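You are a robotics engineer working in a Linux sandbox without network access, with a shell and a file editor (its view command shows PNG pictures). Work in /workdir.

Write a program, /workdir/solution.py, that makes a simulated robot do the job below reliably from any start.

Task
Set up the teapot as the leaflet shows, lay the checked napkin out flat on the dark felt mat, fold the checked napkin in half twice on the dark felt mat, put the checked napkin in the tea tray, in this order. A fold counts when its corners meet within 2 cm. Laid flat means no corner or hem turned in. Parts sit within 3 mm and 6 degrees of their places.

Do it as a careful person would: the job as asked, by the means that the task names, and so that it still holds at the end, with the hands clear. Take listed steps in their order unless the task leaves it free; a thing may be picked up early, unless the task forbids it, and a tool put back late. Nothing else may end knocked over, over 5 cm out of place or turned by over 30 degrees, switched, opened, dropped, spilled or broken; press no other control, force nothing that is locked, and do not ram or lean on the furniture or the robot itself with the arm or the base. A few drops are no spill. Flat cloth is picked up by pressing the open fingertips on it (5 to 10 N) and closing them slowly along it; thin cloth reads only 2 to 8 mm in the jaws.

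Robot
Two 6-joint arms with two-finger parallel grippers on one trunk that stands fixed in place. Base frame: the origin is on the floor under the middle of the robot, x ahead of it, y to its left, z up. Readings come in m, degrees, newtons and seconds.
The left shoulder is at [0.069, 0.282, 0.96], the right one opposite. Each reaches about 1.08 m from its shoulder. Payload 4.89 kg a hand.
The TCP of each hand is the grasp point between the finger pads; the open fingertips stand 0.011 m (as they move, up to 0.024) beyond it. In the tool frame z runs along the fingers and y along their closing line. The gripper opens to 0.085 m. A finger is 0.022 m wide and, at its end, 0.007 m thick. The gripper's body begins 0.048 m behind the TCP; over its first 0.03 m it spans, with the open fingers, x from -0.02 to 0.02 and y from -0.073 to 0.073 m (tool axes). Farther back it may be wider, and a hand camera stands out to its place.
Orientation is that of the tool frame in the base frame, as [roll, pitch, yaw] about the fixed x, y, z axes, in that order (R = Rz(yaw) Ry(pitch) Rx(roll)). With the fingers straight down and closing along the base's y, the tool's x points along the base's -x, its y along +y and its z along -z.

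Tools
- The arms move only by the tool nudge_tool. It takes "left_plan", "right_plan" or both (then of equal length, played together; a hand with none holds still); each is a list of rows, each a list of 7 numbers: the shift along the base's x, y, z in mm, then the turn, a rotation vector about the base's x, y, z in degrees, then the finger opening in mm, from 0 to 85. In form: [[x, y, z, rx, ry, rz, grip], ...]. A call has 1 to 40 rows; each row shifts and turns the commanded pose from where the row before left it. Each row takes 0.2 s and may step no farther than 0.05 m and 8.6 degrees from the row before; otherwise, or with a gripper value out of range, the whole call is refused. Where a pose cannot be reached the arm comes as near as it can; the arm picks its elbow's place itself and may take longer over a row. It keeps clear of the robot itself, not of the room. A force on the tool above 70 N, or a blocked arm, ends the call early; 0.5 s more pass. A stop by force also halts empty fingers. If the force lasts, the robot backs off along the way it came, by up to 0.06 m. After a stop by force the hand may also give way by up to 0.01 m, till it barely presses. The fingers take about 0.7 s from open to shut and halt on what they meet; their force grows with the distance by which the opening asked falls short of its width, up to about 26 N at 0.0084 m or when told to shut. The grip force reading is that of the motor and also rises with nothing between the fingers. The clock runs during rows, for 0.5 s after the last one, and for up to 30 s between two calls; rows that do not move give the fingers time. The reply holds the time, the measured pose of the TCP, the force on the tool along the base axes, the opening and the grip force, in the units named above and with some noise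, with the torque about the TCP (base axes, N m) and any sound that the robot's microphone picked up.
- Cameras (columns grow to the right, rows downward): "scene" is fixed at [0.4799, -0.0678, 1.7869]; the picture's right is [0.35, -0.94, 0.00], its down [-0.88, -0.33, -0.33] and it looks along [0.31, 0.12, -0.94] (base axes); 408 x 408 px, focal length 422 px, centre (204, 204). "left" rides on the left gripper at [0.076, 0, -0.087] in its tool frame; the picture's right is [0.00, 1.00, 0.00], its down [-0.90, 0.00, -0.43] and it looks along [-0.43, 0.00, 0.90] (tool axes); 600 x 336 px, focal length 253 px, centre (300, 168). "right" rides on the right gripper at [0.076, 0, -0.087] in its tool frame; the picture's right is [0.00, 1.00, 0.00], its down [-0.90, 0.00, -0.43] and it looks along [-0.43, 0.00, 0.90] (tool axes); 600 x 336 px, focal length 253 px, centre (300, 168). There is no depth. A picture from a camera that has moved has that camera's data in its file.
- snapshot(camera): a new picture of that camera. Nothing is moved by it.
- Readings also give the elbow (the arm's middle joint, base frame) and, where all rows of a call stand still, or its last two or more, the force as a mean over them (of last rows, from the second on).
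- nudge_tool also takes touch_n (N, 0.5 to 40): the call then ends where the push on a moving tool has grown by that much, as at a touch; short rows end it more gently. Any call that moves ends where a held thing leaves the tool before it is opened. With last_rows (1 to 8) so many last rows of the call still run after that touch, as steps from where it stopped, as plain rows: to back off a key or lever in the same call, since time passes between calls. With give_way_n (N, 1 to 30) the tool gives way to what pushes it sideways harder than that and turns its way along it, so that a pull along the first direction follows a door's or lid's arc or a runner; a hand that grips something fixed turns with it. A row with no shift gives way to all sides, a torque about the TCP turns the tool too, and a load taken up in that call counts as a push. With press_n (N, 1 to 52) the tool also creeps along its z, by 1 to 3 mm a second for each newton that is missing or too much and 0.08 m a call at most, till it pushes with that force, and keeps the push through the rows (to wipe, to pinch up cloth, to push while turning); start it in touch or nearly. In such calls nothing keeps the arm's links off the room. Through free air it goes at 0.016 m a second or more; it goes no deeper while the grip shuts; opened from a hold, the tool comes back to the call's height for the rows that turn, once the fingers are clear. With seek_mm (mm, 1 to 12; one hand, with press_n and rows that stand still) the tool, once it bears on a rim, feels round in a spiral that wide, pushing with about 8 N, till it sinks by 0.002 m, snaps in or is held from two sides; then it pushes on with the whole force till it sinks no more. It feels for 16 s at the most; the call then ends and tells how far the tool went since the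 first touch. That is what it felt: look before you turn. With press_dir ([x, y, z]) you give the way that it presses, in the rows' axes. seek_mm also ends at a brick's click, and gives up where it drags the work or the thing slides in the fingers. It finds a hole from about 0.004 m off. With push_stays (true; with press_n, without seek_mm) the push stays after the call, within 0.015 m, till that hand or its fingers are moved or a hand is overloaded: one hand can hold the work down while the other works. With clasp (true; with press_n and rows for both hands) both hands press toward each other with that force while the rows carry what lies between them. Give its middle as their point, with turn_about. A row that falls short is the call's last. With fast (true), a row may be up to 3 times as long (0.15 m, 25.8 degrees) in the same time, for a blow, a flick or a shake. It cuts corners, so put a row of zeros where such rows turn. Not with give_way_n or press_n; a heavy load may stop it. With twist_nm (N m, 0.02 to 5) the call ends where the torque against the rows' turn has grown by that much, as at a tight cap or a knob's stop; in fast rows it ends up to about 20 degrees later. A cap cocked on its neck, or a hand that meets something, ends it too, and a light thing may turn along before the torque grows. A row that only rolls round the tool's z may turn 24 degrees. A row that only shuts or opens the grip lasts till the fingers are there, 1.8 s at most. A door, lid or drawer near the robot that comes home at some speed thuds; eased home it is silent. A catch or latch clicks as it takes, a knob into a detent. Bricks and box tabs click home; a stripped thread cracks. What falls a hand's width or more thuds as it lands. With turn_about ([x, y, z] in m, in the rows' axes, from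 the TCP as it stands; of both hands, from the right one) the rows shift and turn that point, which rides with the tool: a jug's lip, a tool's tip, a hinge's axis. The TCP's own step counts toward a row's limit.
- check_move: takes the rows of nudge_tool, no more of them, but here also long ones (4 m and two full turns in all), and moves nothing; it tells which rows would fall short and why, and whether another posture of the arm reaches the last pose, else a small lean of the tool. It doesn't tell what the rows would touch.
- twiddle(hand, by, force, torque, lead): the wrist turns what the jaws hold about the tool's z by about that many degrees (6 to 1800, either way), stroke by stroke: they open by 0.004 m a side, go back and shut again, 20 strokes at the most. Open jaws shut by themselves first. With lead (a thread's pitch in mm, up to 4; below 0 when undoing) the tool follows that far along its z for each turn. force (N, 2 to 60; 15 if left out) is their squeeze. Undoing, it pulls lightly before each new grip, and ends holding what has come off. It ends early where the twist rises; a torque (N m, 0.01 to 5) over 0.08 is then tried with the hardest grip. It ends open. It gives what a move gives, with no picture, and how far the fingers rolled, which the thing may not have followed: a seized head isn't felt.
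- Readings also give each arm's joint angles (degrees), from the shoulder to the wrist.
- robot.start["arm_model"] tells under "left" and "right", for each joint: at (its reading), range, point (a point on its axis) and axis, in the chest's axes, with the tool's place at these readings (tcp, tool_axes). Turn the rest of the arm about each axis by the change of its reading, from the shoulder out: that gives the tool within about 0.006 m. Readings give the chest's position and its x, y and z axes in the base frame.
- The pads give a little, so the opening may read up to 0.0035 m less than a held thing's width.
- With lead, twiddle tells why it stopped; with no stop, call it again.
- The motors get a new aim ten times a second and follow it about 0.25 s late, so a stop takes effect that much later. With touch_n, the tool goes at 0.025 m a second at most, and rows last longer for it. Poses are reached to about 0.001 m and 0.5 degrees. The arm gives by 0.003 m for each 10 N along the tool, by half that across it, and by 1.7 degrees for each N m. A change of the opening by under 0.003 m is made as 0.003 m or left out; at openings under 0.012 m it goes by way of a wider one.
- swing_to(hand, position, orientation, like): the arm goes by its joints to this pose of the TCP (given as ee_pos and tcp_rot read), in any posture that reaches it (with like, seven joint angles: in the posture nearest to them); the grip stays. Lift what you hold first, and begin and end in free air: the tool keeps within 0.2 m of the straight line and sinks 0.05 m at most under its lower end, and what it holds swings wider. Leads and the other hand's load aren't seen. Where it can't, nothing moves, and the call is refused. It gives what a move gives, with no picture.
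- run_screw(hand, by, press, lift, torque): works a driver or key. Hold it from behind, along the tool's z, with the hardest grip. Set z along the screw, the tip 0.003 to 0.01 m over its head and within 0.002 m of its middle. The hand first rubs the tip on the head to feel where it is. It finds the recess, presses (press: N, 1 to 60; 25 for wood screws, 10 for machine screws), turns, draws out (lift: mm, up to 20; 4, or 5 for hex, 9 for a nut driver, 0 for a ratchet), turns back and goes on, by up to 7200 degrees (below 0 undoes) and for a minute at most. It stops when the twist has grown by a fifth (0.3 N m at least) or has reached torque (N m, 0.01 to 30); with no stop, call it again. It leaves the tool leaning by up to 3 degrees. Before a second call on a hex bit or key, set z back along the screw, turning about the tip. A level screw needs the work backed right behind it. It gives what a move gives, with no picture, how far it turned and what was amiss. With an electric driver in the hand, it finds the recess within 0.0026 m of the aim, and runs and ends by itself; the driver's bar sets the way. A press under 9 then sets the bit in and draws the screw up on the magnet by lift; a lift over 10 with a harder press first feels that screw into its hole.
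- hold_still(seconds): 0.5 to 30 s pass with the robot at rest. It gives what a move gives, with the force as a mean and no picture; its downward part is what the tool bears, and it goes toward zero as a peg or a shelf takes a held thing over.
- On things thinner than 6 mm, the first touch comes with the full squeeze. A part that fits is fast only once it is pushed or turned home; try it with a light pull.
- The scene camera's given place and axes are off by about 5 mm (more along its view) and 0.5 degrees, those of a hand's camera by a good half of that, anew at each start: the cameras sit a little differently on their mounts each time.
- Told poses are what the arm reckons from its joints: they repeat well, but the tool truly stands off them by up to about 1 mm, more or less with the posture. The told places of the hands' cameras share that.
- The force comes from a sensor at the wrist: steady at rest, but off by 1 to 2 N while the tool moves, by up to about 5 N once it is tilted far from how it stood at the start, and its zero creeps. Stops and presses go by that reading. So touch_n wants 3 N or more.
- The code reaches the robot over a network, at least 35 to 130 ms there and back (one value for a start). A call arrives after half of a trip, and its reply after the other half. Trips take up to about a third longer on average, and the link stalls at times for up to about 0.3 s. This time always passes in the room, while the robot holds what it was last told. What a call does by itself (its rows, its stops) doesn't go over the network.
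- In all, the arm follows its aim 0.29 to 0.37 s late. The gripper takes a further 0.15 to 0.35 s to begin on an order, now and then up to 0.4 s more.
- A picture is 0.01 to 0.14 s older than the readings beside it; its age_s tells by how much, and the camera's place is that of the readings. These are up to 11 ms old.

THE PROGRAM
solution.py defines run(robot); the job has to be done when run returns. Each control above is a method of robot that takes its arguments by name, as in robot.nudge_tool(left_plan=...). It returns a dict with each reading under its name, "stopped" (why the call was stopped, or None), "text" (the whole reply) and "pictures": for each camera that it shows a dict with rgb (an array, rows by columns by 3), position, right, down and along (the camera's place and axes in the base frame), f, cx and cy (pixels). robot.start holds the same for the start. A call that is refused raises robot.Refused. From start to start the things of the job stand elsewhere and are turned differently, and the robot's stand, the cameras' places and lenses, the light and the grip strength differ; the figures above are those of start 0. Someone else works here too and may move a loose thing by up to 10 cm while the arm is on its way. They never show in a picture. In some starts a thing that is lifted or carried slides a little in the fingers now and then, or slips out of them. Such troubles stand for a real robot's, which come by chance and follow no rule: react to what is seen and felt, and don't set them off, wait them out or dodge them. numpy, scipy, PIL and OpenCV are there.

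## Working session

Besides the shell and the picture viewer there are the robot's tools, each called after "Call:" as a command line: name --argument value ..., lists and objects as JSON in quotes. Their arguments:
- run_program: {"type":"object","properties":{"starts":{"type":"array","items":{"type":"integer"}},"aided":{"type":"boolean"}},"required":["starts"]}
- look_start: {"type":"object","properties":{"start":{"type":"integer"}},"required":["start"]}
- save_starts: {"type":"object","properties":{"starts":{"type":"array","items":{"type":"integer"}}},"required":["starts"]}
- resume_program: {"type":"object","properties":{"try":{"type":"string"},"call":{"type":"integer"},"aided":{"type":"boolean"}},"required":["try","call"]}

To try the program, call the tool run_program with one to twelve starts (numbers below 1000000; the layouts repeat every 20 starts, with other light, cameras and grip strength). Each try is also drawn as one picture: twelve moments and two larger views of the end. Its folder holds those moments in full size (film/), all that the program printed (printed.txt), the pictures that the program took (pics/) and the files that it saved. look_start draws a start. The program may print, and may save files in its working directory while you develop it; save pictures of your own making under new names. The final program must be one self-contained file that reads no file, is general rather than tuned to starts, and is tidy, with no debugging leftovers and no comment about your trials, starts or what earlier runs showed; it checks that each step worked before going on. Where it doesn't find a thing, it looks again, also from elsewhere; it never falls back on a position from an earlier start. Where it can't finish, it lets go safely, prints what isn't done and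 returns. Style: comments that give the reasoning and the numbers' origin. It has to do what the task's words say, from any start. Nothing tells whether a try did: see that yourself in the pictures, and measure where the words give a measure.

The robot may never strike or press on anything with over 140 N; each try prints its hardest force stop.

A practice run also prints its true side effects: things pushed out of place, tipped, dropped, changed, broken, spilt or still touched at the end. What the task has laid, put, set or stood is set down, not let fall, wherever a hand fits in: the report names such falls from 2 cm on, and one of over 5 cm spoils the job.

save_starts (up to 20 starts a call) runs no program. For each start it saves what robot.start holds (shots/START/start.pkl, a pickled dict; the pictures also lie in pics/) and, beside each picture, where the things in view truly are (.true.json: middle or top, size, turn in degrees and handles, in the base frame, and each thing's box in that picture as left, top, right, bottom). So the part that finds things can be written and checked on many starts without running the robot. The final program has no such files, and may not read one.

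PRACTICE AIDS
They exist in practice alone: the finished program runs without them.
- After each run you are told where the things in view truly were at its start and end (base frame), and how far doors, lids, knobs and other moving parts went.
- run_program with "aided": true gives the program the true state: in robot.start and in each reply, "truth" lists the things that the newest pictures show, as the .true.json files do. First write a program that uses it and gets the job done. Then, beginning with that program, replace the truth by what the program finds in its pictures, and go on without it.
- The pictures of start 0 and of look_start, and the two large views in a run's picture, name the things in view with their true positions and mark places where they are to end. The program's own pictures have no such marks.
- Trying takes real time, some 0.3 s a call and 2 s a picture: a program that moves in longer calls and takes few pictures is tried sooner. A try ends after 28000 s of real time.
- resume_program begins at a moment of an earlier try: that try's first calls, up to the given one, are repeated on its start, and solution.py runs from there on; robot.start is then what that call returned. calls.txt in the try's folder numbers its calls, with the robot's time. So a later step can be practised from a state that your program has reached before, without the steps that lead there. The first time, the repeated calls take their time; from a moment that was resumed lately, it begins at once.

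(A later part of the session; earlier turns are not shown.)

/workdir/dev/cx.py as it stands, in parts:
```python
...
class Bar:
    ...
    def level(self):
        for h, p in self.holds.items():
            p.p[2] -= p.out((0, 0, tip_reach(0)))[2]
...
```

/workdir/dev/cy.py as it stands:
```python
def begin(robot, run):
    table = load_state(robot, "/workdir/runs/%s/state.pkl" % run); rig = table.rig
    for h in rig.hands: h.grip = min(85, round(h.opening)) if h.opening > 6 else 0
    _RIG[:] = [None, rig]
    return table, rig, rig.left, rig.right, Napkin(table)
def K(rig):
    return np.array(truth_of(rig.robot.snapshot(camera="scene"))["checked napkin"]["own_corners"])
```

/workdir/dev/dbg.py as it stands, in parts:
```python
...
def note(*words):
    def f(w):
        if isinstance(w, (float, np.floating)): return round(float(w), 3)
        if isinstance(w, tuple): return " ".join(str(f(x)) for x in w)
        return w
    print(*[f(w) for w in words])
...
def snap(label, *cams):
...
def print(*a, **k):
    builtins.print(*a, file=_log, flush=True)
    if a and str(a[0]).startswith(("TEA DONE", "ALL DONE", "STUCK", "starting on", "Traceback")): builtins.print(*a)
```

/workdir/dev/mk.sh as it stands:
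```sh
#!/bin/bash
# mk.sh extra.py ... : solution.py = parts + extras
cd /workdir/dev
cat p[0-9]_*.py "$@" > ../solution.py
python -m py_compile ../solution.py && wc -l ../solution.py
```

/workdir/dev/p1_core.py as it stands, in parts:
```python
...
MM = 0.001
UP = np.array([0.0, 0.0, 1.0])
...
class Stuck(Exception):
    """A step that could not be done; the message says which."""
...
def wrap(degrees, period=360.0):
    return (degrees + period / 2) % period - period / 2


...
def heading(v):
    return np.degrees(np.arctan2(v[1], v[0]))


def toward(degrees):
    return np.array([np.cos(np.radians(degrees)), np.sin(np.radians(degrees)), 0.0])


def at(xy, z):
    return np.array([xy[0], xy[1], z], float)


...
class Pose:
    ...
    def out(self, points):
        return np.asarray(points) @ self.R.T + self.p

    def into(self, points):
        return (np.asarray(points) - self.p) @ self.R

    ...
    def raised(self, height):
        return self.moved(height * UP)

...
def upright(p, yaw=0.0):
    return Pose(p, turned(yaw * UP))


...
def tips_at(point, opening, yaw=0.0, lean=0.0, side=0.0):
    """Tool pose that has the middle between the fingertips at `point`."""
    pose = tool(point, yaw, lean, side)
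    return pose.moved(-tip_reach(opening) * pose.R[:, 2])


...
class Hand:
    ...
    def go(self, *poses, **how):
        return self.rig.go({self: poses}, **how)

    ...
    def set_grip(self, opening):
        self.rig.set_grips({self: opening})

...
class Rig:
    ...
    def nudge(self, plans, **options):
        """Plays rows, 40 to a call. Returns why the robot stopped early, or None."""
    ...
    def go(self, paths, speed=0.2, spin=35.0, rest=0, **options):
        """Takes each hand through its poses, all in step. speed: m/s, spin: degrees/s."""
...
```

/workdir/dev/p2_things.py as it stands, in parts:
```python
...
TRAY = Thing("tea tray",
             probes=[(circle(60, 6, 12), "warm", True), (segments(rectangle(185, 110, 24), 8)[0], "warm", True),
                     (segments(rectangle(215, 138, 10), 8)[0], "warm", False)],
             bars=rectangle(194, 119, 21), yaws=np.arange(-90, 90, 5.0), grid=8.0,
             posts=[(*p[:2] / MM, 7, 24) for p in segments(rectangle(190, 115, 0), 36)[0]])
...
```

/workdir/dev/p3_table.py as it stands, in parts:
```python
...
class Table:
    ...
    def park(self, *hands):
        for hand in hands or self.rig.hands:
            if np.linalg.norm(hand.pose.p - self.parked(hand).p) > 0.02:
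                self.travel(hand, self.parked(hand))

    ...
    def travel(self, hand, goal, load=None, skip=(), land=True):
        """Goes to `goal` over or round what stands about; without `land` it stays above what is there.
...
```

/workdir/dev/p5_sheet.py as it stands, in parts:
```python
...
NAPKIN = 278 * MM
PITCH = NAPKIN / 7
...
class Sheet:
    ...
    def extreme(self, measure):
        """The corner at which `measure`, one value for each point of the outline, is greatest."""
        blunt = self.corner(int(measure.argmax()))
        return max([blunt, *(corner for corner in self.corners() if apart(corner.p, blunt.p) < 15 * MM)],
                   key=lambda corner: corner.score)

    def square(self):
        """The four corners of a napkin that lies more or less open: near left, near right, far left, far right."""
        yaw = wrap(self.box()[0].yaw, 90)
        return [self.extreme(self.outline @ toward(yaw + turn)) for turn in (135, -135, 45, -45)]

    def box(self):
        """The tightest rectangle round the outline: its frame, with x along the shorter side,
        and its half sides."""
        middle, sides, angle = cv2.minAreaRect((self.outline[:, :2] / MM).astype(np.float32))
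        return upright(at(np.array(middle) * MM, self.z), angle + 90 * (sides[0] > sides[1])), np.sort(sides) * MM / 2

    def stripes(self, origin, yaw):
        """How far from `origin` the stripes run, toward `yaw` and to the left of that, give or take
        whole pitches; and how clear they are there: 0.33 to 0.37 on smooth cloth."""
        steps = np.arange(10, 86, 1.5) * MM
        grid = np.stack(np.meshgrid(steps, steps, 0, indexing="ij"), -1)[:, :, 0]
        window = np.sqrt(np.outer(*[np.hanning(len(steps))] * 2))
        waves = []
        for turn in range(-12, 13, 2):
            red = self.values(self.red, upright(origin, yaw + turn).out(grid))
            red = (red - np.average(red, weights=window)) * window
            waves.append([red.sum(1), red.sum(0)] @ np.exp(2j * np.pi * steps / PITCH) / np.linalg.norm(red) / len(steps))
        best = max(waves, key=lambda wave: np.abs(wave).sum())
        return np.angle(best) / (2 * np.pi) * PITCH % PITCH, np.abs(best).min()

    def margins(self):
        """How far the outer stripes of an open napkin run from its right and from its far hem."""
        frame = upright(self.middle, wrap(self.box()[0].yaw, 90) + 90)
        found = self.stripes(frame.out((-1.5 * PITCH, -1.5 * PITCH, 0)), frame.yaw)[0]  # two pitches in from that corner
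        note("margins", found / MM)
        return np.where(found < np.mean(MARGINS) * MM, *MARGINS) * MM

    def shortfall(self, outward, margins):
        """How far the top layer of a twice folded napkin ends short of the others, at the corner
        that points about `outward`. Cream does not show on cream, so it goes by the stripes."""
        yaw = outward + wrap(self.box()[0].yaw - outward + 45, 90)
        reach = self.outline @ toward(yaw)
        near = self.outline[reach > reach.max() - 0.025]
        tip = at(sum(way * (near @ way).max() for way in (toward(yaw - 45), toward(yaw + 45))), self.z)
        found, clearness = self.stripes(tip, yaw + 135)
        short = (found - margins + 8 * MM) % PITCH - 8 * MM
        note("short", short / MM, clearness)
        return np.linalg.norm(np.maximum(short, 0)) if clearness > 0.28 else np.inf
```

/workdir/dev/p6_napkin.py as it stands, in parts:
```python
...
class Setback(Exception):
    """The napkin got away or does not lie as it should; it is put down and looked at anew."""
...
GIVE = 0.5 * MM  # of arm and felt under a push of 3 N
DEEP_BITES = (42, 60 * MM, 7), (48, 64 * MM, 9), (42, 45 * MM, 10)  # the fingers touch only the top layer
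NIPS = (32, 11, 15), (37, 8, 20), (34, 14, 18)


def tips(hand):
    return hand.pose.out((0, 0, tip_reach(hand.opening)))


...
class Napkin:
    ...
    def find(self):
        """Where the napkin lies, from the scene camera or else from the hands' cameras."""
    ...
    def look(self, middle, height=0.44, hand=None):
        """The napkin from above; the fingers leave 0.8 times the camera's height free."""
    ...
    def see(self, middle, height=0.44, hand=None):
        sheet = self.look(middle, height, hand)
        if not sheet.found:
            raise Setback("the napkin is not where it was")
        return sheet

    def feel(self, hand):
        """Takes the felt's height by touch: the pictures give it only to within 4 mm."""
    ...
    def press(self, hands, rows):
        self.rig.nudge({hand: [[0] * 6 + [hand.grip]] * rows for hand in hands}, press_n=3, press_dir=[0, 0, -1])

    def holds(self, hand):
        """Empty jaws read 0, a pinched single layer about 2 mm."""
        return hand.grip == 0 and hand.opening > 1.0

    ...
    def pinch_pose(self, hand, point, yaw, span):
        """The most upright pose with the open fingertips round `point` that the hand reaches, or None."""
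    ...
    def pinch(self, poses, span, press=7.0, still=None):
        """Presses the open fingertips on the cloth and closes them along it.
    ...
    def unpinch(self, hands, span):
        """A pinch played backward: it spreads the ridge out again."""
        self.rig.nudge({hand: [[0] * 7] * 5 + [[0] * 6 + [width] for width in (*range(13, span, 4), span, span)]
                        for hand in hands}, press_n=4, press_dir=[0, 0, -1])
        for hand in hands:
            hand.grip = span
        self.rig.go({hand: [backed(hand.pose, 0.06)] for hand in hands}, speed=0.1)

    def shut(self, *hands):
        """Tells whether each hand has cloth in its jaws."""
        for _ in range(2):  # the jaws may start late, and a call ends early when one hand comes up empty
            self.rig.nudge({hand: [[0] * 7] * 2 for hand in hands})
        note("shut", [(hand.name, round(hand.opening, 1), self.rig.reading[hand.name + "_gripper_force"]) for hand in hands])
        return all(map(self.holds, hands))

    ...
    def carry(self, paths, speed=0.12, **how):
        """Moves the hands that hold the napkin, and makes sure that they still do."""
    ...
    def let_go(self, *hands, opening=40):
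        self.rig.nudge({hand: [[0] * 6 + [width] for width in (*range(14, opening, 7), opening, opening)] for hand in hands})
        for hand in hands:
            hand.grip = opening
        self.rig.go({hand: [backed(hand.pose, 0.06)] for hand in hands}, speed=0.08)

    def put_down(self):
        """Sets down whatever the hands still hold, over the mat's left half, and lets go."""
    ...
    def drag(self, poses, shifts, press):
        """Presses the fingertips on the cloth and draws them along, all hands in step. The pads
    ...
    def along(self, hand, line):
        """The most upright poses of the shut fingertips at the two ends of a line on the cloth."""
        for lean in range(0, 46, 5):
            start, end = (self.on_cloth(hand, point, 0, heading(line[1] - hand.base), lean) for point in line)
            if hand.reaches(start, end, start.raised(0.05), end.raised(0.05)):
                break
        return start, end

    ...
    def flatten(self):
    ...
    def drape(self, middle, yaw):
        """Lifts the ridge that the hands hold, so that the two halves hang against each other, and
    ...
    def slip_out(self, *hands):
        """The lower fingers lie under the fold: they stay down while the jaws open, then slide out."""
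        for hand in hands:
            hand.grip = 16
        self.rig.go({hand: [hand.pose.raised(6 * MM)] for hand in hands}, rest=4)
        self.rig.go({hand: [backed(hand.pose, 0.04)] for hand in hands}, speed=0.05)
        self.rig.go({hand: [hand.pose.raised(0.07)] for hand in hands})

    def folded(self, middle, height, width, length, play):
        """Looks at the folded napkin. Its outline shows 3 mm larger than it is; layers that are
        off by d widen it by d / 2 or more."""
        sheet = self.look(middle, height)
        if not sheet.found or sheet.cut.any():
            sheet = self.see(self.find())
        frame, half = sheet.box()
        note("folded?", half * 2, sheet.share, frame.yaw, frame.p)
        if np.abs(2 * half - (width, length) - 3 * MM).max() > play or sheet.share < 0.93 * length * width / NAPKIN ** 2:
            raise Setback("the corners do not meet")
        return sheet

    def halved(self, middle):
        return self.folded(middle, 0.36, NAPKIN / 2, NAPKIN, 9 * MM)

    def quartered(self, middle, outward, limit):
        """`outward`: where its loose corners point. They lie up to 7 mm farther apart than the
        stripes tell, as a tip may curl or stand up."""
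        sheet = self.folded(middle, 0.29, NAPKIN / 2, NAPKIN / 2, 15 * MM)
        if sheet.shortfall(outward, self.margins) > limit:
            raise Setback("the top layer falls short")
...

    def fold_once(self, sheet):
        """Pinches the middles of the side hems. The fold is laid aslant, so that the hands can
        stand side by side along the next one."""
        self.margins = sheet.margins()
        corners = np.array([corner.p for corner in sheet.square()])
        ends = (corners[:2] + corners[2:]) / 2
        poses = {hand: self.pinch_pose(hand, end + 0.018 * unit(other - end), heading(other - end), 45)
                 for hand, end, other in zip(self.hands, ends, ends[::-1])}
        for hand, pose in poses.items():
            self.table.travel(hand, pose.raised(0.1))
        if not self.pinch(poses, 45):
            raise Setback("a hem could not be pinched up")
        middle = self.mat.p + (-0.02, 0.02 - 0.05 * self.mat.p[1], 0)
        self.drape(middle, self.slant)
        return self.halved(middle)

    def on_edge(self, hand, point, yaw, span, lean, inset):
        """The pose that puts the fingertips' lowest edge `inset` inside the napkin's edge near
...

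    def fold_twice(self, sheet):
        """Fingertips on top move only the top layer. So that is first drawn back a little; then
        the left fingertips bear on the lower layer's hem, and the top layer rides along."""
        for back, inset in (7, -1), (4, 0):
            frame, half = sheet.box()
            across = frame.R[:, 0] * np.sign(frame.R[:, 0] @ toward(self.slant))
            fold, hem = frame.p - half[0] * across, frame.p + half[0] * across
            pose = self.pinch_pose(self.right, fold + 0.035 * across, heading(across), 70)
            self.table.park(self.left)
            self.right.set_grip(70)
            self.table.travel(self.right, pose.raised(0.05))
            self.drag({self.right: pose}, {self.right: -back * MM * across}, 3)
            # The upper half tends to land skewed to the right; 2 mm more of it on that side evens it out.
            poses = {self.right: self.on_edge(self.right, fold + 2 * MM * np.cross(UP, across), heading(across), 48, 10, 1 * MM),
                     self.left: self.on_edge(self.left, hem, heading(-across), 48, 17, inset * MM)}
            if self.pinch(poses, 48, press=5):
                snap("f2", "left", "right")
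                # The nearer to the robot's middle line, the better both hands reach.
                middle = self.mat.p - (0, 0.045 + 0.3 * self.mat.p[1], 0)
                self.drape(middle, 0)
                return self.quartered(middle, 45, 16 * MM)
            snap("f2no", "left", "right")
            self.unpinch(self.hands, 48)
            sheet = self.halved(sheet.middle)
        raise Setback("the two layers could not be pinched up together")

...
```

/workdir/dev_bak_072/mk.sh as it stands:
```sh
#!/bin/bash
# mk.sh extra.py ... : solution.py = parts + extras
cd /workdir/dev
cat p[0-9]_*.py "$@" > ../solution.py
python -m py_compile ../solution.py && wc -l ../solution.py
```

View /workdir/v/a.png

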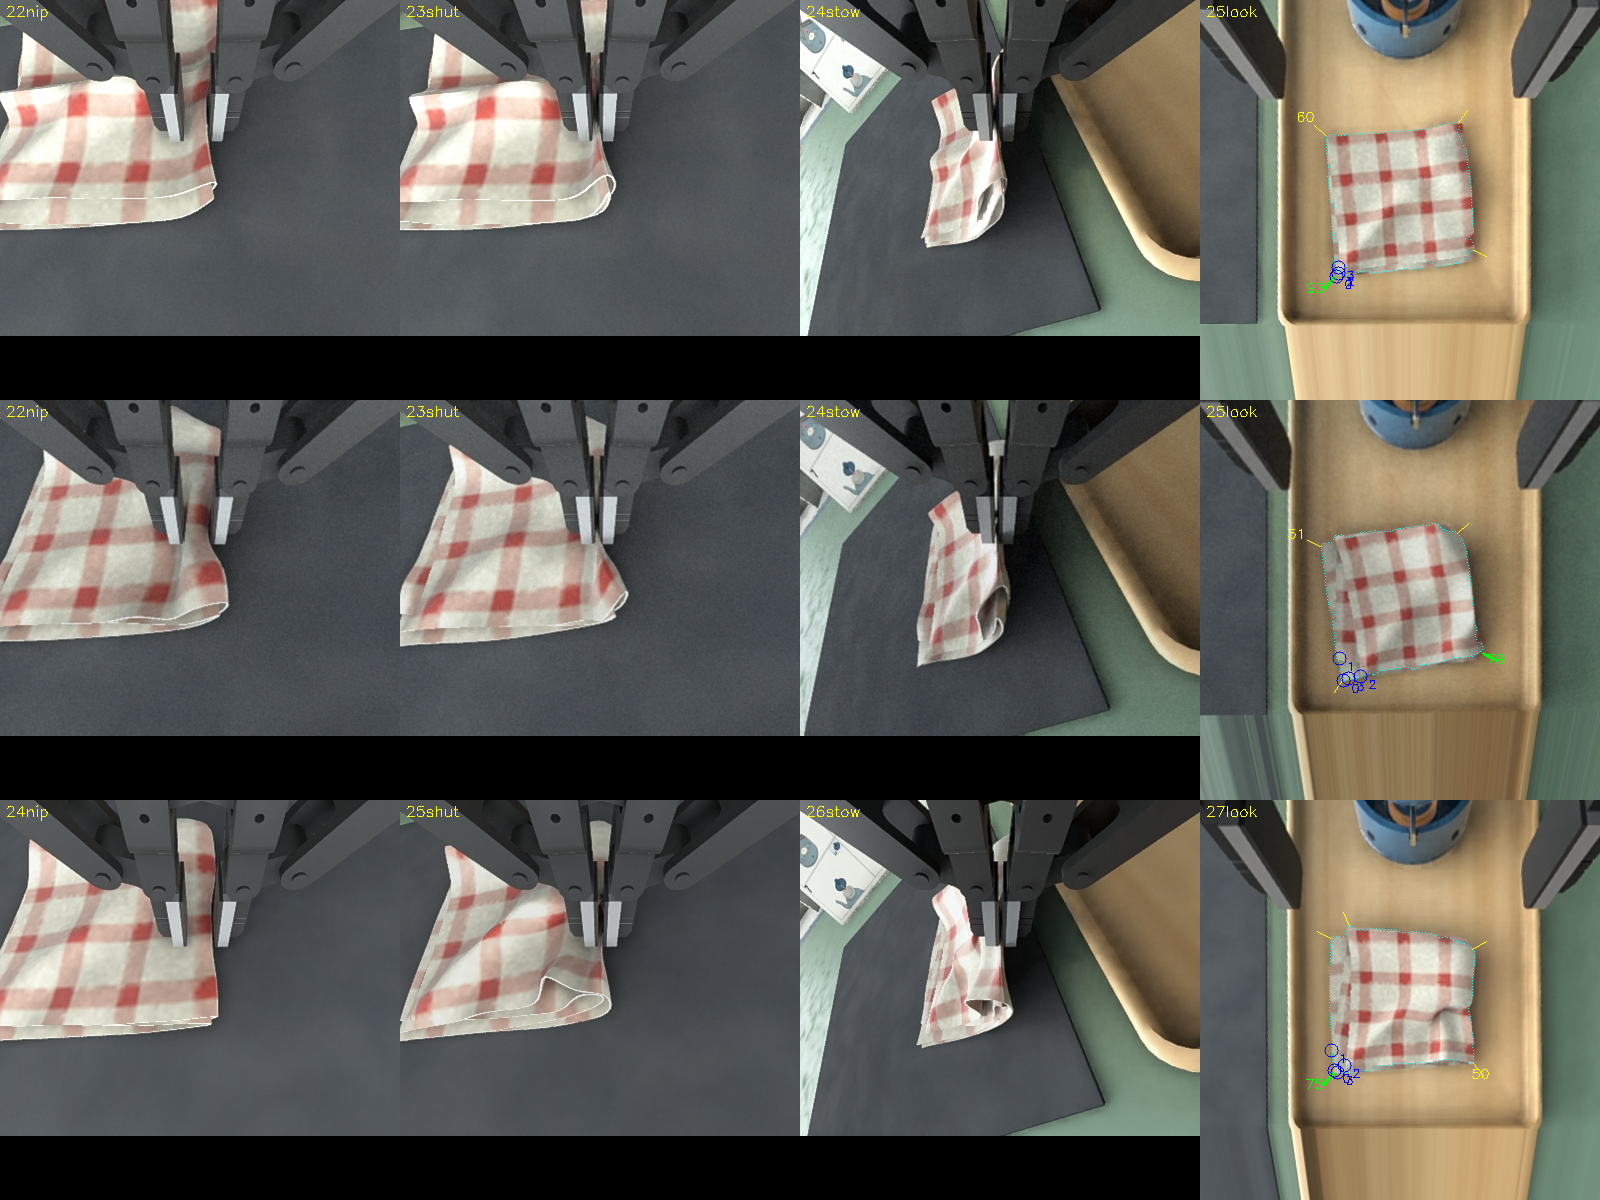

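```bash
cd /workdir/dev; cat f8.py; python f8.py 075; python f8.py 072; cat ../runs/080_start55/log.txt | cut -c1-170
```

```text
import re,ast,glob,sys,numpy as np
np.set_printoptions(suppress=True,precision=1,linewidth=200)
rows=[]
for f in sorted(sum([glob.glob(f'/workdir/runs/{r}_*/log.txt') for r in sys.argv[1:]],[])):
    L=open(f).read().split('\n'); st=None
    for i,l in enumerate(L):
        m=re.match(r'(\d+)(\w+) t ([\d.]+) .*?K (\[\[.*?\]\])( tips (\[\[.*?\]\]))?( w (\[.*?\]))?',l)
        if not m: continue
        K=np.array(ast.literal_eval(m[4]),float)
        if m[2]=='close': Kc=K
        if m[2]=='look' and st is None: Kf=K
        if m[2]=='f2':
            T=np.array(ast.literal_eval(m[6]),float); a=T[0]-T[1]; a[2]=0; span=np.linalg.norm(a); a/=span; b=np.array([a[1],-a[0],0])
            o=np.argsort(Kc@b); idx=[]
            for pair in (o[:2],o[2:]):
                mv=(Kc-Kf)[pair]@a; top,low=pair[np.argsort(mv)]; idx+= [low,top]
            P0=Kc[idx]; near=P0[:2].mean(0); far=P0[2:].mean(0)
            off=((near+far)/2-T[0])@b; tilt=(near-far)@a
            P1=K[idx]; moved=(P1-P0)@b; movea=(P1-P0)@a
            st=1; name=f.split('/')[-2].replace('_start','/')+'#'+m[1]; w=m[8]
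        elif m[2]=='drape' and st:
            Td=np.array(ast.literal_eval(m[6]),float); Pd=K[idx]; wd=m[8]
            hang=(Pd[:2].mean(0)-Pd[2:].mean(0))
        elif m[2]=='look' and st:
            st=None
            P=K[idx]; D=np.linalg.norm(P[:,None]-P,axis=2).max()
            if D<30:
                sk=P[:2].mean(0)-P[2:].mean(0)
                rows.append((sk[1],tilt,sk[0],off,hang[1],hang[2]))
                print(name.ljust(10),'skew %.1f'%sk[1],'pred %.1f'%tilt,'hang',hang,'len %.1f off %.1f'%(sk[0],off),'span',round(span),w,wd,'moved',moved,movea,'dz',Td[0,2]-Td[1,2],'spand',round(np.linalg.norm(Td[0]-Td[1])))
rows=np.array(rows); np.set_printoptions(precision=2); print(rows.mean(0),rows.std(0)); print(np.corrcoef(rows.T))
075/40#18  skew 3.5 pred -4.7 hang [-39.    4.5 -11.5] len -3.0 off 0.1 span 119 [1.2, 1.5] [1.2, 1.5] moved [ 17.7  17.1 -16.9 -16.9] [-0.3 -5.3 -4.6 -4.6] dz -1.0 spand 119
075/40#86  skew -1.5 pred 1.2 hang [-27.5  12.   -4.5] len -3.0 off -0.2 span 118 [2.0, 2.0] [2.0, 2.0] moved [ 17.6  15.5 -17.6 -18.3] [ 2.4  1.7 -3.9 -6. ] dz -1.0 spand 118
075/43#20  skew 6.0 pred -3.5 hang [-12.5   8.5  -5. ] len -1.5 off 0.8 span 117 [3.3, 2.0] [2.6, 2.0] moved [ 18.1  15.9 -15.1 -15.9] [ 3.2  2.7 -2.1 -2.7] dz -2.0 spand 117
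075/43#82  skew 5.0 pred -5.2 hang [-31.    9.5  -7.5] len 0.0 off -1.3 span 119 [3.3, 2.0] [3.3, 1.7] moved [ 19.7  16.8 -15.  -14.1] [ 6.   4.9 -0.8  1.3] dz -2.0 spand 119
075/46#41  skew 3.5 pred -6.5 hang [-29.5   8.5  -3.5] len -0.5 off 1.0 span 118 [4.7, 1.5] [4.7, 1.5] moved [ 15.8  12.3 -15.9 -13.1] [ 1.3  2.4 -2.7 -3. ] dz -1.0 spand 118
075/46#71  skew 13.0 pred -6.2 hang [-30.5  17.5  -6.5] len -3.0 off -0.7 span 114 [3.6, 1.5] [2.1, 1.5] moved [ 22.9  21.3 -14.8 -16.1] [8.4 7.1 0.8 2.3] dz -1.0 spand 114
075/48#18  skew 3.5 pred -4.4 hang [-15.5   8.   -5.5] len -1.5 off -2.9 span 114 [2.4, 1.6] [2.4, 1.6] moved [ 20.1  18.6 -12.8 -14.7] [ 2.5  1.2 -0.3  2. ] dz -1.0 spand 115
075/48#63  skew 9.5 pred -3.9 hang [-47.   17.  -12.5] len 0.0 off -2.5 span 116 [2.0, 1.6] [2.0, 1.6] moved [ 19.5  23.2 -11.2 -14.7] [4.8 6.7 2.3 1.9] dz -1.0 spand 117
075/48#93  skew 12.0 pred 2.2 hang [-26.   14.5  -3. ] len -5.0 off -1.1 span 116 [3.6, 1.6] [3.6, 1.6] moved [ 19.   18.3 -14.6 -12.9] [ 5.4  6.1  3.5 -1.7] dz 0.0 spand 116
075/50#20  skew 12.5 pred -2.5 hang [-11.5  20.5  -7. ] len -2.5 off -2.4 span 117 [2.3, 1.6] [2.3, 1.6] moved [ 15.9  16.5 -10.9 -16.3] [ 2.7  1.9 -2.5  0.9] dz 0.0 spand 117
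075/50#67  skew 4.5 pred 3.1 hang [-10.    6.   -4.5] len 1.0 off -0.6 span 118 [2.3, 2.3] [2.3, 2.3] moved [ 14.1  13.7 -18.8 -20.2] [-1.4  2.2  3.9  4.1] dz 0.0 spand 117
075/51#18  skew 12.5 pred -5.7 hang [-29.   17.5  -5.5] len -1.5 off -1.3 span 113 [4.1, 1.6] [4.1, 1.6] moved [ 18.   15.7 -10.2 -12.3] [ 3.6  1.7 -3.5 -2.6] dz -2.0 spand 113
075/51#47  skew 1.0 pred -3.9 hang [-29.   15.   -4.5] len -0.5 off -2.0 span 116 [2.4, 1.9] [2.4, 1.9] moved [ 18.8  17.2 -10.6 -14.9] [3.9 1.3 0.3 0.7] dz 1.0 spand 117
075/53#18  skew 3.5 pred -4.1 hang [-10.5   7.5  -2.5] len -5.0 off 1.2 span 118 [2.9, 1.7] [2.9, 1.7] moved [ 16.4  15.  -17.  -15.5] [0.7 0.9 0.  1.3] dz -1.0 spand 117
075/54#20  skew 8.0 pred -1.0 hang [-18.5  13.   -4.5] len -1.5 off 2.4 span 117 [5.1, 1.6] [4.7, 1.6] moved [ 16.2  13.2 -16.6 -16.8] [ 3.2  2.3 -1.  -2.4] dz 0.0 spand 117
075/54#51  skew 1.5 pred 0.8 hang [-19.    2.5  -2.5] len -0.5 off 3.7 span 115 [2.7, 2.3] [2.7, 2.3] moved [  9.8  16.3 -17.4 -16.6] [-1.6  3.1 -1.5 -0.9] dz 0.0 spand 115
075/55#20  skew 15.5 pred -4.2 hang [-16.5  17.5  -5.5] len -1.0 off 2.9 span 115 [2.8, 1.5] [2.5, 1.5] moved [ 15.   12.8 -17.  -18.4] [3.1 2.4 0.5 0.6] dz -1.0 spand 115
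075/55#44  skew 8.5 pred -5.2 hang [-32.    9.5  -9. ] len -1.0 off -0.6 span 116 [2.5, 1.9] [2.5, 1.9] moved [ 17.   19.9 -13.5 -15.6] [ 4.   6.8 -2.  -1.2] dz 0.0 spand 117
075/64#23  skew 17.0 pred -10.3 hang [-35.5  14.   -2. ] len -2.0 off 4.5 span 117 [3.6, 1.7] [3.6, 1.7] moved [ 15.2  11.1 -18.6 -17.8] [4.2 1.4 0.8 1.3] dz 1.0 spand 116
075/64#82  skew 2.5 pred 1.2 hang [-17.    4.5  -1. ] len -2.0 off 2.5 span 117 [2.8, 2.5] [2.8, 2.5] moved [  7.8  13.5 -17.6 -15.1] [-0.7  3.3  6.   4.1] dz 2.0 spand 119
[ 7.08 -3.13 -1.7   0.17 11.38 -5.4 ] [5.11 3.32 1.52 2.08 5.06 2.91]
[[ 1.   -0.43 -0.13  0.1   0.7  -0.12]
 [-0.43  1.   -0.05 -0.04 -0.3   0.26]
 [-0.13 -0.05  1.   -0.05 -0.12 -0.22]
 [ 0.1  -0.04 -0.05  1.   -0.33  0.55]
 [ 0.7  -0.3  -0.12 -0.33  1.   -0.23]
 [-0.12  0.26 -0.22  0.55 -0.23  1.  ]]
072/30#19  skew 5.5 pred -1.2 hang [-22.5   8.   -2. ] len -4.0 off -0.6 span 118 [2.5, 2.0] [2.5, 2.0] moved [ 19.1  16.1 -12.6 -15.1] [-1.4 -2.5 -5.  -1.9] dz -2.0 spand 118
072/31#39  skew 5.5 pred -1.4 hang [-8.5  7.  -6.5] len -1.0 off -2.2 span 118 [2.5, 1.9] [2.5, 1.5] moved [ 18.4  17.7 -15.8 -18.9] [-0.6 -1.2 -1.1 -3.6] dz -1.0 spand 118
072/34#19  skew 0.0 pred -1.1 hang [-14.    2.5  -4. ] len 0.0 off -1.7 span 119 [5.5, 2.9] [5.1, 2.5] moved [ 16.9  19.3 -12.4 -11. ] [ 2.2  3.9 -1.5 -1.7] dz -1.0 spand 119
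072/36#19  skew 7.5 pred -1.8 hang [-41.5   9.    0.5] len -5.0 off -0.5 span 119 [2.8, 1.6] [2.8, 1.6] moved [ 17.7  16.7 -14.5 -13.1] [-1.2 -3.2 -2.7 -2.9] dz -3.0 spand 120
072/37#18  skew 4.0 pred -3.6 hang [-21.5   7.5  -3.5] len -1.0 off -1.8 span 117 [3.1, 2.0] [3.1, 2.0] moved [ 17.9  15.6 -14.1 -14.1] [ 1.8 -0.1  1.4  1.4] dz 1.0 spand 116
072/38#37  skew 14.5 pred -2.0 hang [-26.   21.   -6.5] len -1.0 off 0.1 span 118 [4.1, 1.7] [4.1, 1.7] moved [ 15.6  13.4 -17.2 -14.2] [-0.3 -0.7 -1.   0.1] dz 0.0 spand 118
072/39#18  skew 9.5 pred -3.9 hang [-28.  18.  -8.] len -2.0 off -2.1 span 117 [2.7, 1.6] [2.7, 1.6] moved [ 16.9  16.1 -13.  -15. ] [-1.7 -2.4 -1.5 -0.6] dz -2.0 spand 118
072/42#24  skew 5.0 pred -4.9 hang [-10.   7.  -8.] len -2.0 off -2.5 span 116 [3.5, 1.6] [3.5, 1.6] moved [ 16.5  15.5 -12.9 -13.4] [ 2.  -1.4 -1.7  0.5] dz 0.0 spand 116
072/49#20  skew 9.0 pred 1.4 hang [-27.   13.5  -6. ] len -2.0 off 0.8 span 117 [3.6, 2.0] [3.2, 2.0] moved [ 18.9  17.2 -13.9 -15.3] [ 3.8  2.8 -0.6 -0.3] dz -1.0 spand 117
[ 6.72 -2.06 -2.   -1.17 10.39 -4.89] [3.84 1.76 1.49 1.09 5.59 2.71]
[[ 1.    0.07 -0.18  0.54  0.95 -0.27]
 [ 0.07  1.   -0.06  0.75 -0.    0.27]
 [-0.18 -0.06  1.   -0.31 -0.03 -0.61]
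 [ 0.54  0.75 -0.31  1.    0.44  0.32]
 [ 0.95 -0.   -0.03  0.44  1.   -0.39]
 [-0.27  0.27 -0.61  0.32 -0.39  1.  ]]
feel right 742.318 743.546 [-0.8  0.2  0.8] 0.0
01look t 796.9 open 0.27 top 0.775 K [[903, 32, 746], [903, 13, 744], [896, 19, 747], [894, 31, 744]] near 10.0 all 20.0
box [0.1414 0.1502]
short [ 4.3676 10.2781] 0.333
02look t 811.5 open 0.26 top 0.771 K [[903, 32, 746], [904, 16, 745], [901, 21, 747], [894, 31, 744]] near 9.0 all 18.0
box [0.1369 0.1496]
short [2.433  7.6073] 0.345
03look t 825.8 open 0.27 top 0.77 K [[903, 32, 745], [908, 20, 744], [908, 24, 747], [894, 31, 744]] near 9.0 all 18.0
box [0.1381 0.1461]
short [1.2758 5.3849] 0.347
04look t 840.5 open 0.27 top 0.769 K [[903, 32, 746], [912, 19, 744], [916, 22, 745], [894, 31, 744]] near 9.0 all 24.0
box [0.1433 0.1459]
short [1.3375 4.6872] 0.348
```

```bash
cd /workdir/dev; sed -n 1,255p p1_core.py
```

```text
import itertools

import cv2
import numpy as np
from scipy import ndimage
from scipy.interpolate import CubicSpline
from scipy.spatial.transform import Rotation

MM = 0.001
UP = np.array([0.0, 0.0, 1.0])
ROW_S = 0.2                  # duration of one row of nudge_tool
OPEN = 85.0                  # widest opening, mm
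TABLE = 0.74                 # a standard table's height; a first guess that the hands' cameras refine


class Stuck(Exception):
    """A step that could not be done; the message says which."""


# ---------------------------------------------------------------- geometry

def unit(v):
    v = np.asarray(v, float)
    return v / (np.linalg.norm(v, axis=-1, keepdims=True) + 1e-12)


def wrap(degrees, period=360.0):
    return (degrees + period / 2) % period - period / 2


def ramp(value, none, full):
    return np.clip((value - none) / (full - none), 0, 1)


def heading(v):
    return np.degrees(np.arctan2(v[1], v[0]))


def toward(degrees):
    return np.array([np.cos(np.radians(degrees)), np.sin(np.radians(degrees)), 0.0])


def at(xy, z):
    return np.array([xy[0], xy[1], z], float)


def apart(a, b):
    """Distance as seen from above."""
    return float(np.hypot(a[0] - b[0], a[1] - b[1]))


def turned(degrees):
    return Rotation.from_rotvec(np.asarray(degrees, float), degrees=True).as_matrix()


def turn_of(R):
    return Rotation.from_matrix(R).as_rotvec(degrees=True)


class Pose:
    """A rigid frame: origin p and axes R (columns)."""

    def __init__(self, p, R=None):
        self.p = np.array(p, float)
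        self.R = np.eye(3) if R is None else R

    def __matmul__(self, other):
        return Pose(self.out(other.p), self.R @ other.R)

    def inverse(self):
        return Pose(-self.p @ self.R, self.R.T)

    def out(self, points):
        return np.asarray(points) @ self.R.T + self.p

    def into(self, points):
        return (np.asarray(points) - self.p) @ self.R

    def moved(self, shift):
        return Pose(self.p + shift, self.R)

    def raised(self, height):
        return self.moved(height * UP)

    @property
    def yaw(self):
        return heading(self.R[:, 0])

    @property
    def tilt(self):
        return np.degrees(np.arccos(np.clip(self.R[2, 2], -1, 1)))


def shifts_within(*limits, step=1.0):
    """A grid of shifts up to these limits along x, y and z (mm), the smallest first."""
    grid = np.array(list(itertools.product(*(np.arange(-limit, limit + step / 2, step) for limit in limits))))
    return grid[np.argsort(np.linalg.norm(grid, axis=1))] * MM


def upright(p, yaw=0.0):
    return Pose(p, turned(yaw * UP))


FINGERS_DOWN = np.diag([-1.0, 1.0, -1.0])


def tool(p, yaw=0.0, lean=0.0, side=0.0):
    """Tool pose whose camera faces `yaw` and whose fingertips swing `lean` degrees that way.

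    Leaning keeps the pads upright; `side` swings the fingertips to the left of `yaw`.
    """
    return Pose(p, turned(yaw * UP) @ turned([0, -lean, 0]) @ turned([side, 0, 0]) @ FINGERS_DOWN)


def yaw_and_swing(pose):
    """Splits a tool's orientation into a roll about the vertical and a swing away from it."""
    x, y, z, w = Rotation.from_matrix(pose.R @ FINGERS_DOWN).as_quat()
    yaw = wrap(2 * np.degrees(np.arctan2(z, w)))
    return yaw, turn_of(pose.R @ FINGERS_DOWN @ turned(-yaw * UP))


def between(a, b, shares):
    """Tool poses from a to b. The roll never passes 180 degrees, where the wrist has its stop."""
    (yaw_a, swing_a), (yaw_b, swing_b) = yaw_and_swing(a), yaw_and_swing(b)
    return [Pose(a.p + s * (b.p - a.p), turned(swing_a + s * (swing_b - swing_a))
                 @ turned((yaw_a + s * (yaw_b - yaw_a)) * UP) @ FINGERS_DOWN) for s in shares]


def swept_angle(a, b):
    (yaw_a, swing_a), (yaw_b, swing_b) = yaw_and_swing(a), yaw_and_swing(b)
    return np.hypot(yaw_b - yaw_a, np.linalg.norm(swing_b - swing_a))


def tip_reach(opening):
    """How far the fingertips stand beyond the TCP: they ride on 57 mm parallel links,
    which gives the stated 11 mm when open and 24 mm when nearly shut."""
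    sideways = 37.6 - (OPEN - opening) / 2
    return min(np.sqrt(57.15 ** 2 - sideways ** 2) - 32.5, 24.0) * MM


def tips_at(point, opening, yaw=0.0, lean=0.0, side=0.0):
    """Tool pose that has the middle between the fingertips at `point`."""
    pose = tool(point, yaw, lean, side)
    return pose.moved(-tip_reach(opening) * pose.R[:, 2])


# The gripper as boxes in the tool frame: (half x, inner y, outer y, from, to), in mm, with y
# counted from the pad's face and the last two from the fingertip back. Measured in the hand
# camera's pictures: pad, its backing, inner link, outer link.
FINGER_BOXES = np.array([(11, 0, 7, 0, 38), (8, 0, 13, 8, 40), (20, -4, 16, 36, 70), (18, 0, 33, 42, 75)]) * MM
BODY_BOXES = np.array([((-20, -40, -80), (20, 40, -48)),        # knuckles, as stated
                       ((-42, -45, -200), (42, 45, -78)),       # housing and wrist
                       ((55, -24, -125), (105, 24, -72))]) * MM  # camera, with a margin


def gripper_boxes(opening):
    half, tip = opening * MM / 2, tip_reach(opening)
    boxes = []
    for x, inner, outer, start, end in FINGER_BOXES:
        boxes.append([(-x, half + inner, tip - end), (x, half + outer, tip - start)])
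        boxes.append([(-x, -half - outer, tip - end), (x, -half - inner, tip - start)])
    return np.concatenate([boxes, BODY_BOXES])


def gripper_points(opening):
    """Points all over the gripper, for clearance checks."""
    grid = np.array(list(itertools.product((0, 0.5, 1), repeat=3)))
    return np.concatenate([low + grid * (high - low) for low, high in gripper_boxes(opening)])


# ---------------------------------------------------------------- pictures

# The hand camera in the tool frame; columns: right, down, along.
CAMERA = Pose([0.07645, 0.0, -0.087], np.array([[0, 1, 0], [-0.90259, 0, -0.4305], [-0.4305, 0, 0.90259]]).T)


def told_pose(picture):
    u, _, vt = np.linalg.svd(np.array([picture["right"], picture["down"], picture["along"]], float).T)
    return Pose(picture["position"], u @ vt)


class View:
    """A picture with the pose of its camera and, for a hand's camera, of the gripper in it."""

    def __init__(self, picture, camera, gripper=None, opening=OPEN, cast=(0.0, 0.0)):
        self.rgb, self.cast = np.asarray(picture["rgb"]), cast
        self.smooth = cv2.GaussianBlur(self.rgb.astype(np.float32), (0, 0), 0.7)
        self.camera, self.gripper, self.opening = camera, gripper, opening
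        self.f = picture["f"]
        self.centre = np.array([picture["cx"], picture["cy"]]) - 0.5
        self.size = np.array(self.rgb.shape[1::-1])
        self.cache = {}

    def pixel(self, points):
        q = self.camera.into(points)
        return q[..., :2] / np.maximum(q[..., 2:], 1e-3) * self.f + self.centre

    def ray(self, pixels):
        flat = (np.asarray(pixels, float) - self.centre) / self.f
        return unit(np.concatenate([flat, np.ones_like(flat[..., :1])], -1) @ self.camera.R.T)

    def on_level(self, pixels, z):
        ray = self.ray(pixels)
        return self.camera.p + ray * (z - self.camera.p[2]) / np.minimum(ray[..., 2:], -1e-3)

    def sample(self, image, pixels):
        """Values of `image` between its pixels; `pixels` has the shape (m, n, 2)."""
        pixels = np.clip(pixels, -9, 9999).astype(np.float32)
        return np.concatenate([cv2.remap(image, part[..., 0], part[..., 1], cv2.INTER_LINEAR,
                                         borderMode=cv2.BORDER_REPLICATE)
                               for part in np.split(pixels, range(30000, len(pixels), 30000))])

    def tint(self):
        """Per pixel log(red / green) and log(blue / green), less the camera's colour cast."""
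        log = np.log(self.smooth + 4)
        return log[..., 0] - log[..., 1] - self.cast[0], log[..., 2] - log[..., 1] - self.cast[1]

    def hidden(self):
        """The pixels that the hand's own fingers cover, and the picture's border."""
        if "hidden" not in self.cache:
            mask = np.pad(np.zeros(self.size[::-1] - 2, np.uint8), 1, constant_values=1)
            if self.gripper is not None:
                for box in gripper_boxes(self.opening)[:-2]:
                    corners = self.pixel(self.gripper.out(list(itertools.product(*box.T))))
                    cv2.fillConvexPoly(mask, cv2.convexHull(corners.round().astype(np.int32)), 1)
            self.cache["hidden"] = mask > 0
        return self.cache["hidden"]

    def colour(self, name):
        """0 to 1 per pixel: how well it fits the named colour; 0.5 where the fingers are.

        Tints against the felt's grey: glaze (-0.36, 0.18), amber glass (0.3, -0.45),
        tray (0.21, -0.35), table (-0.15, -0.2), wax (0.05, -0.1).
        """
        if name not in self.cache:
            red, blue = self.tint()
            light = self.smooth.mean(2)
            if name == "blue":
                fit = ramp(blue - red, 0.12, 0.25)
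            elif name == "warm":
                fit = ramp(red - blue, 0.25, 0.4)
            elif name == "green":
                fit = ramp(np.minimum(-red, -blue), 0.04, 0.1)
            elif name == "grey":
                fit = ramp(np.hypot(red, blue), 0.22, 0.13)
            elif name == "felt":  # lenient, as it is asked before the cast is known
                fit = ramp(light, 120, 95) * ramp(blue - red, 0.52, 0.4) * ramp(blue, -0.12, -0.07)
            elif name == "white":
                fit = ramp(self.smooth.min(2), 135, 175) * ramp(np.hypot(red, blue), 0.32, 0.22)
            else:  # "line": lighter than both its sides and under 12 mm wide
                width = int(self.f * 6 * MM / (self.camera.p[2] - TABLE)) * 2 + 3
                ground = cv2.morphologyEx(light, cv2.MORPH_OPEN, np.ones((width, width)))
                fit = ramp(light / (ground + 1), 1.08, 1.3) * ramp(np.abs(red - blue), 0.25, 0.15)
            self.cache[name] = np.where(self.hidden(), 0.5, fit).astype(np.float32)
        return self.cache[name]
```

```bash
cd /workdir/dev; cp -r ../dev ../dev_bak_080; python - <<'EOF'
import re
s=open('p6_napkin.py').read()
s=s.replace("NIPS = (32, 11, 15), (37, 8, 20), (34, 14, 18)\n","")
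a=s.index("    def folded(self"); b=s.index("    def fold_once(self")
s=s[:a]+'''    def folded(self, middle, height, width, length, play):
        """Looks at the folded napkin. Its outline shows 3 mm larger than it is; layers that are
        off by d widen it by d / 2 or more."""
        sheet = self.look(middle, height)
        if not sheet.found or sheet.cut.any():
            sheet = self.see(self.find())
        frame, half = sheet.box()
        note("folded?", half * 2, sheet.share, frame.yaw, frame.p)
        if np.any(np.abs(2 * half - (width, length) - 3 * MM) > play) or sheet.share < 0.91 * length * width / NAPKIN ** 2:
            raise Setback("the corners do not meet")
        return sheet

    def halved(self, middle, play=9 * MM):
        return self.folded(middle, 0.36, NAPKIN / 2, NAPKIN, play)

    def quartered(self, middle):
        """A fold that bulges up shows wider than it is, so the outline is judged leniently."""
        return self.folded(middle, 0.29, NAPKIN / 2, NAPKIN / 2, 18 * MM)

'''+s[b:]
a=s.index("    def fold_twice(self")
s=s[:a]+'''    def slide_top(self, point, yaw, span, distance):
        """Fingertips on top move only the top layer; it lags them by about 4 mm."""
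        hand = self.right
        pose = self.pinch_pose(hand, point, yaw, span).raised(2 * MM)
        self.table.park(self.left)
        hand.set_grip(span)
        self.table.travel(hand, pose.raised(0.05))
        self.drag({hand: pose}, {hand: distance * toward(yaw)}, 3)

    def fold_twice(self, sheet):
        """The top layer is first drawn back a little. Then the left fingertips bear on the lower
        layer's hem, and the top layer rides along."""
        insets = {self.left: 1.3 * MM, self.right: 2.5 * MM}
        for back in 9, 4, 4:
            frame, half = sheet.box()
            across = frame.R[:, 0] * np.sign(frame.R[:, 0] @ toward(self.slant))
            fold, hem = frame.p - half[0] * across, frame.p + half[0] * across
            self.slide_top(fold + 0.035 * across, heading(across), 70, -back * MM)
            # The first fold kinks in the upper half and takes cloth from it; 5 mm more on that side make up for it.
            fold += 5 * MM * np.cross(UP, across)
            poses = {self.right: self.on_edge(self.right, fold, heading(across), 48, 10, insets[self.right]),
                     self.left: self.on_edge(self.left, hem, heading(-across), 48, 17, insets[self.left])}
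            if self.pinch(poses, 48, press=5):
                snap("f2", "left", "right")
                # The nearer to the robot's middle line, the better both hands reach.
                middle = self.mat.p - (0, 0.045 + 0.3 * self.mat.p[1], 0)
                self.drape(middle, 0)
                return self.quartered(middle)
            snap("f2no", "left", "right")
            for hand in self.hands:
                insets[hand] += 2.5 * MM * (not self.holds(hand))
            self.unpinch(self.hands, 48)
            sheet = self.halved(sheet.middle, (12 * MM, 24 * MM))  # what is left of the ridges is pinched up again
        raise Setback("the two layers could not be pinched up together")

    # -- into the tray

    def nip(self, sheet, depth):
        """Turns the fold's edge up between the jaws, which so hold all four layers as they lie.

        The near finger runs along the felt until it is `depth` past the edge. The far one stays
        6 mm up: if it bore on the fold, that would lie flat and pass under the near one.
        """
        hand, frame = self.right, sheet.squared()
        x, y, _ = frame.into(sheet.outline).T
        edge = x[np.abs(y - 0.02) < 0.012].min()  # toward the loose corners, where the layers can shift
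        pose = tips_at(at(frame.out((edge + 0.01, 0.02, 0)), self.table.level[hand] + 5 * MM), 32, frame.yaw - 90, 0, 11)
        hand.set_grip(32)
        self.table.travel(hand, pose.raised(0.05))
        hand.go(pose.raised(4 * MM), speed=0.08, rest=1)
        self.press([hand], 6)
        step = ((depth - 0.01) / MM * frame.R[:, 0] - 0.8 * UP) / 5
        self.rig.nudge({hand: [[*step, 0, 0, 0, width] for width in np.linspace(32, 13, 6)[1:]] + [[0] * 6 + [13]]})
        snap("nip", "right")
        hand.set_grip(0)
        self.rig.nudge({hand: [[0, 0, 3, 0, 0, 0, 0]]})  # on the felt, empty jaws may stall as if they held it
        return self.shut(hand) and 1.8 < hand.opening < 8  # less is the top layer alone, more is a jam

    def trailing(self, origin, x, y, height, yaw):
        """The right hand's pose as it draws the napkin by its fold, which trails toward `yaw`."""
        return tips_at(at(origin + (x, y, 0), self.table.level[self.right] + height), 0, yaw - 90, 0, 40)

    def take_fold(self, sheet):
        """A slack top layer would be drawn into the jaws and fall short, so it is first stroked
        tight round the fold. The other hand's camera then tells whether it has stayed."""
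        hand, depth = self.right, 15 * MM
        for _ in range(5):
            ahead, aside = sheet.shortfall(45, self.margins)
            if aside > MEET + 4 * MM:  # drawing it along takes out 4 mm of that at the most
                break
            self.slide_top(sheet.squared().out((0.025, 0, 0)), sheet.squared().yaw, 60, ahead + 7 * MM)
            sheet = self.quartered(sheet.middle)
            ahead, aside = sheet.shortfall(45, self.margins)
            if ahead > 7 * MM:
                continue
            if self.nip(sheet, depth):
                self.carry({hand: [self.trailing(tips(hand), -0.027, 0, 0.01, 0)]}, speed=0.04)
                ahead, aside = self.see(sheet.middle, 0.29, self.left).shortfall(45, self.margins)
                self.table.park(self.left)
                if ahead < 9 * MM and np.hypot(ahead, aside) < MEET:
                    return
                self.slip_out(hand)
            else:
                depth += 2 * MM * (not self.holds(hand))
                self.let_go(hand, opening=20)
            sheet = self.quartered(sheet.middle)
        raise Setback("the folded napkin could not be taken up with its corners together")

    def stow(self, sheet):
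        """Draws the napkin round and over the tray's rim by its fold. The loose corners trail all
        the way, so none gets turned under."""
        self.take_fold(sheet)
        hand, tray = self.right, self.table.place[TRAY].p
        start = tips(hand)
        room = np.clip(start[0] - self.table.front - 0.06, 0, 0.04)
        self.carry({hand: [self.trailing(start, -room / 2, -0.01, 0.017, 8), self.trailing(start, -room, -0.06, 0.023, 35),
                           self.trailing(tray, -0.105, 0.15, 0.043, 75)]}, speed=0.06)
        snap("stow", "right")
        self.carry({hand: [self.trailing(tray, -0.09, 0.03, 0.038, 90), self.trailing(tray, -0.085, -0.025, 0.028, 92),
                           self.trailing(tray, -0.085, -0.052, 0.012, 92)]}, speed=0.06)
        self.slip_out(hand)
        if np.hypot(*self.quartered(tray + (-0.07, 0, 0)).shortfall(135, self.margins)) > MEET:
            raise Setback("the top layer falls short")

    def finish(self):
        for hand in self.hands:
            self.feel(hand)
        for _ in range(12):
            try:
                return self.stow(self.fold_twice(self.fold_once(self.flatten())))
            except Setback as setback:
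                print("starting on the napkin again:", setback)
                self.put_down()
        raise Stuck("the napkin is not folded and in the tray")
'''
s=s.replace('''DEEP_BITES = (42, 60 * MM, 7), (48, 64 * MM, 9), (42, 45 * MM, 10)  # the fingers touch only the top layer
''','''DEEP_BITES = (42, 60 * MM, 7), (48, 64 * MM, 9), (42, 45 * MM, 10)  # the fingers touch only the top layer
MEET = 13.5 * MM  # of the 20 mm allowed, the rest goes to tips that curl or stand up
''')
open('p6_napkin.py','w').write(s)

s=open('p5_sheet.py').read()
s=s.replace('''        yaw = wrap(self.box()[0].yaw, 90)
        return [self.extreme(self.outline @ toward(yaw + turn)) for turn in (135, -135, 45, -45)]
''','''        return [self.extreme(self.outline @ toward(self.squared().yaw + turn)) for turn in (135, -135, 45, -45)]
''')
s=s.replace('''    def stripes(self, origin, yaw):''','''    def squared(self):
        """That rectangle's frame with x along the side that points most nearly ahead."""
        frame = self.box()[0]
        return upright(frame.p, wrap(frame.yaw, 90))

    def stripes(self, origin, yaw):''')
s=s.replace("frame = upright(self.middle, wrap(self.box()[0].yaw, 90) + 90)","frame = upright(self.middle, self.squared().yaw + 90)")
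s=s.replace('''        """How far the top layer of a twice folded napkin ends short of the others, at the corner
        that points about `outward`. Cream does not show on cream, so it goes by the stripes."""''','''        """How far the top layer of a twice folded napkin ends short of the others at the corner
        that points about `outward`: square to the last fold, and along it. Cream does not show
        on cream, so it goes by the stripes."""''')
s=s.replace("return np.linalg.norm(np.maximum(short, 0)) if clearness > 0.28 else np.inf","return np.maximum(short, 0) if clearness > 0.24 else np.full(2, PITCH)")
open('p5_sheet.py','w').write(s)
EOF
cat > e12.py <<'EOF'
RUN = "075_start55"
def run(robot):
    import traceback
    try:
        table, rig, L, R, n = begin(robot, RUN)
        n.feel(R); n.margins = np.array([14.3, 14.3]) * MM
        n.stow(n.quartered(n.mat.p - (0, 0.04, 0)))
        print("ALL DONE")
    except Exception:
        print(traceback.format_exc())
EOF
./mk.sh dbg.py cy.py e12.py; grep -h "^short" ../runs/07[25]_*/log.txt | sort -k5 -n | awk '{print $NF, $0}' | sort -n | head -12
```

```text
2211 ../solution.py
0.253 short [23.3439 -1.7497] 0.253
0.263 short [24.5747 11.3215] 0.263
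0.296 short [13.2363  6.9915] 0.296
0.306 short [16.5943  6.9508] 0.306
0.307 short [4.6625 8.7112] 0.307
0.311 short [ 2.3915 15.1325] 0.311
0.318 short [9.5828 2.1145] 0.318
0.325 short [ 7.792  14.7644] 0.325
0.325 short [8.2523 2.3899] 0.325
0.327 short [ 6.0715 15.9021] 0.327
0.328 short [16.3525  9.6724] 0.328
0.33 short [ 3.7302 10.0751] 0.33
```

Call:
resume_program --try "075_start55" --call 389 --aided true

```text
start 55: the program ran to its end; ended at 916 s after 74 calls; force stops 0; side effects: none; picture: runs/081_start55/film.png
truly, at the start (base frame, m): tealight glass middle [0.823, 0.168, 0.749], turned 99.0 degrees; tealight middle [0.924, -0.092, 0.751], turned -139.0 degrees; warmer cross middle [0.67, 0.049, 0.75], turned -171.0 degrees; teapot middle [0.916, 0.046, 0.781], turned 89.0 degrees; tea infuser middle [0.794, 0.083, 0.773], turned 12.0 degrees; teapot lid middle [0.716, -0.102, 0.759], turned -150.0 degrees; checked napkin middle [0.833, 0.335, 0.758], its own corners [[0.843, 0.445, 0.741], [0.804, 0.326, 0.743], [0.809, 0.24, 0.741], [0.897, 0.381, 0.741]], 30% lying open; dark felt mat top [0.828, 0.02, 0.743], turned 180.0 degrees; tea tray top [0.843, -0.31, 0.746], turned 180.0 degrees; tea tray middle [0.843, -0.31, 0.752], turned -90.0 degrees; tea warmer middle [0.971, -0.31, 0.768], turned -90.0 degrees
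truly, at the end (base frame, m): tealight glass middle [0.97, -0.31, 0.758], turned 53.0 degrees; tealight middle [0.97, -0.311, 0.764], turned 161.0 degrees; warmer cross middle [0.97, -0.311, 0.789], turned 180.0 degrees; teapot middle [0.97, -0.31, 0.834], turned -89.0 degrees; tea infuser middle [0.97, -0.311, 0.852], turned -10.0 degrees; teapot lid middle [0.97, -0.311, 0.891], turned -166.0 degrees; checked napkin middle [0.771, -0.3, 0.75], its own corners [[0.7, -0.237, 0.748], [0.715, -0.235, 0.748], [0.702, -0.242, 0.749], [0.702, -0.242, 0.747]], 26% lying open; dark felt mat top [0.828, 0.02, 0.743], turned 180.0 degrees; tea tray top [0.843, -0.31, 0.746], turned 180.0 degrees; tea tray middle [0.843, -0.31, 0.752], turned -90.0 degrees; tea warmer middle [0.971, -0.31, 0.768], turned -90.0 degrees
ALL DONE
```

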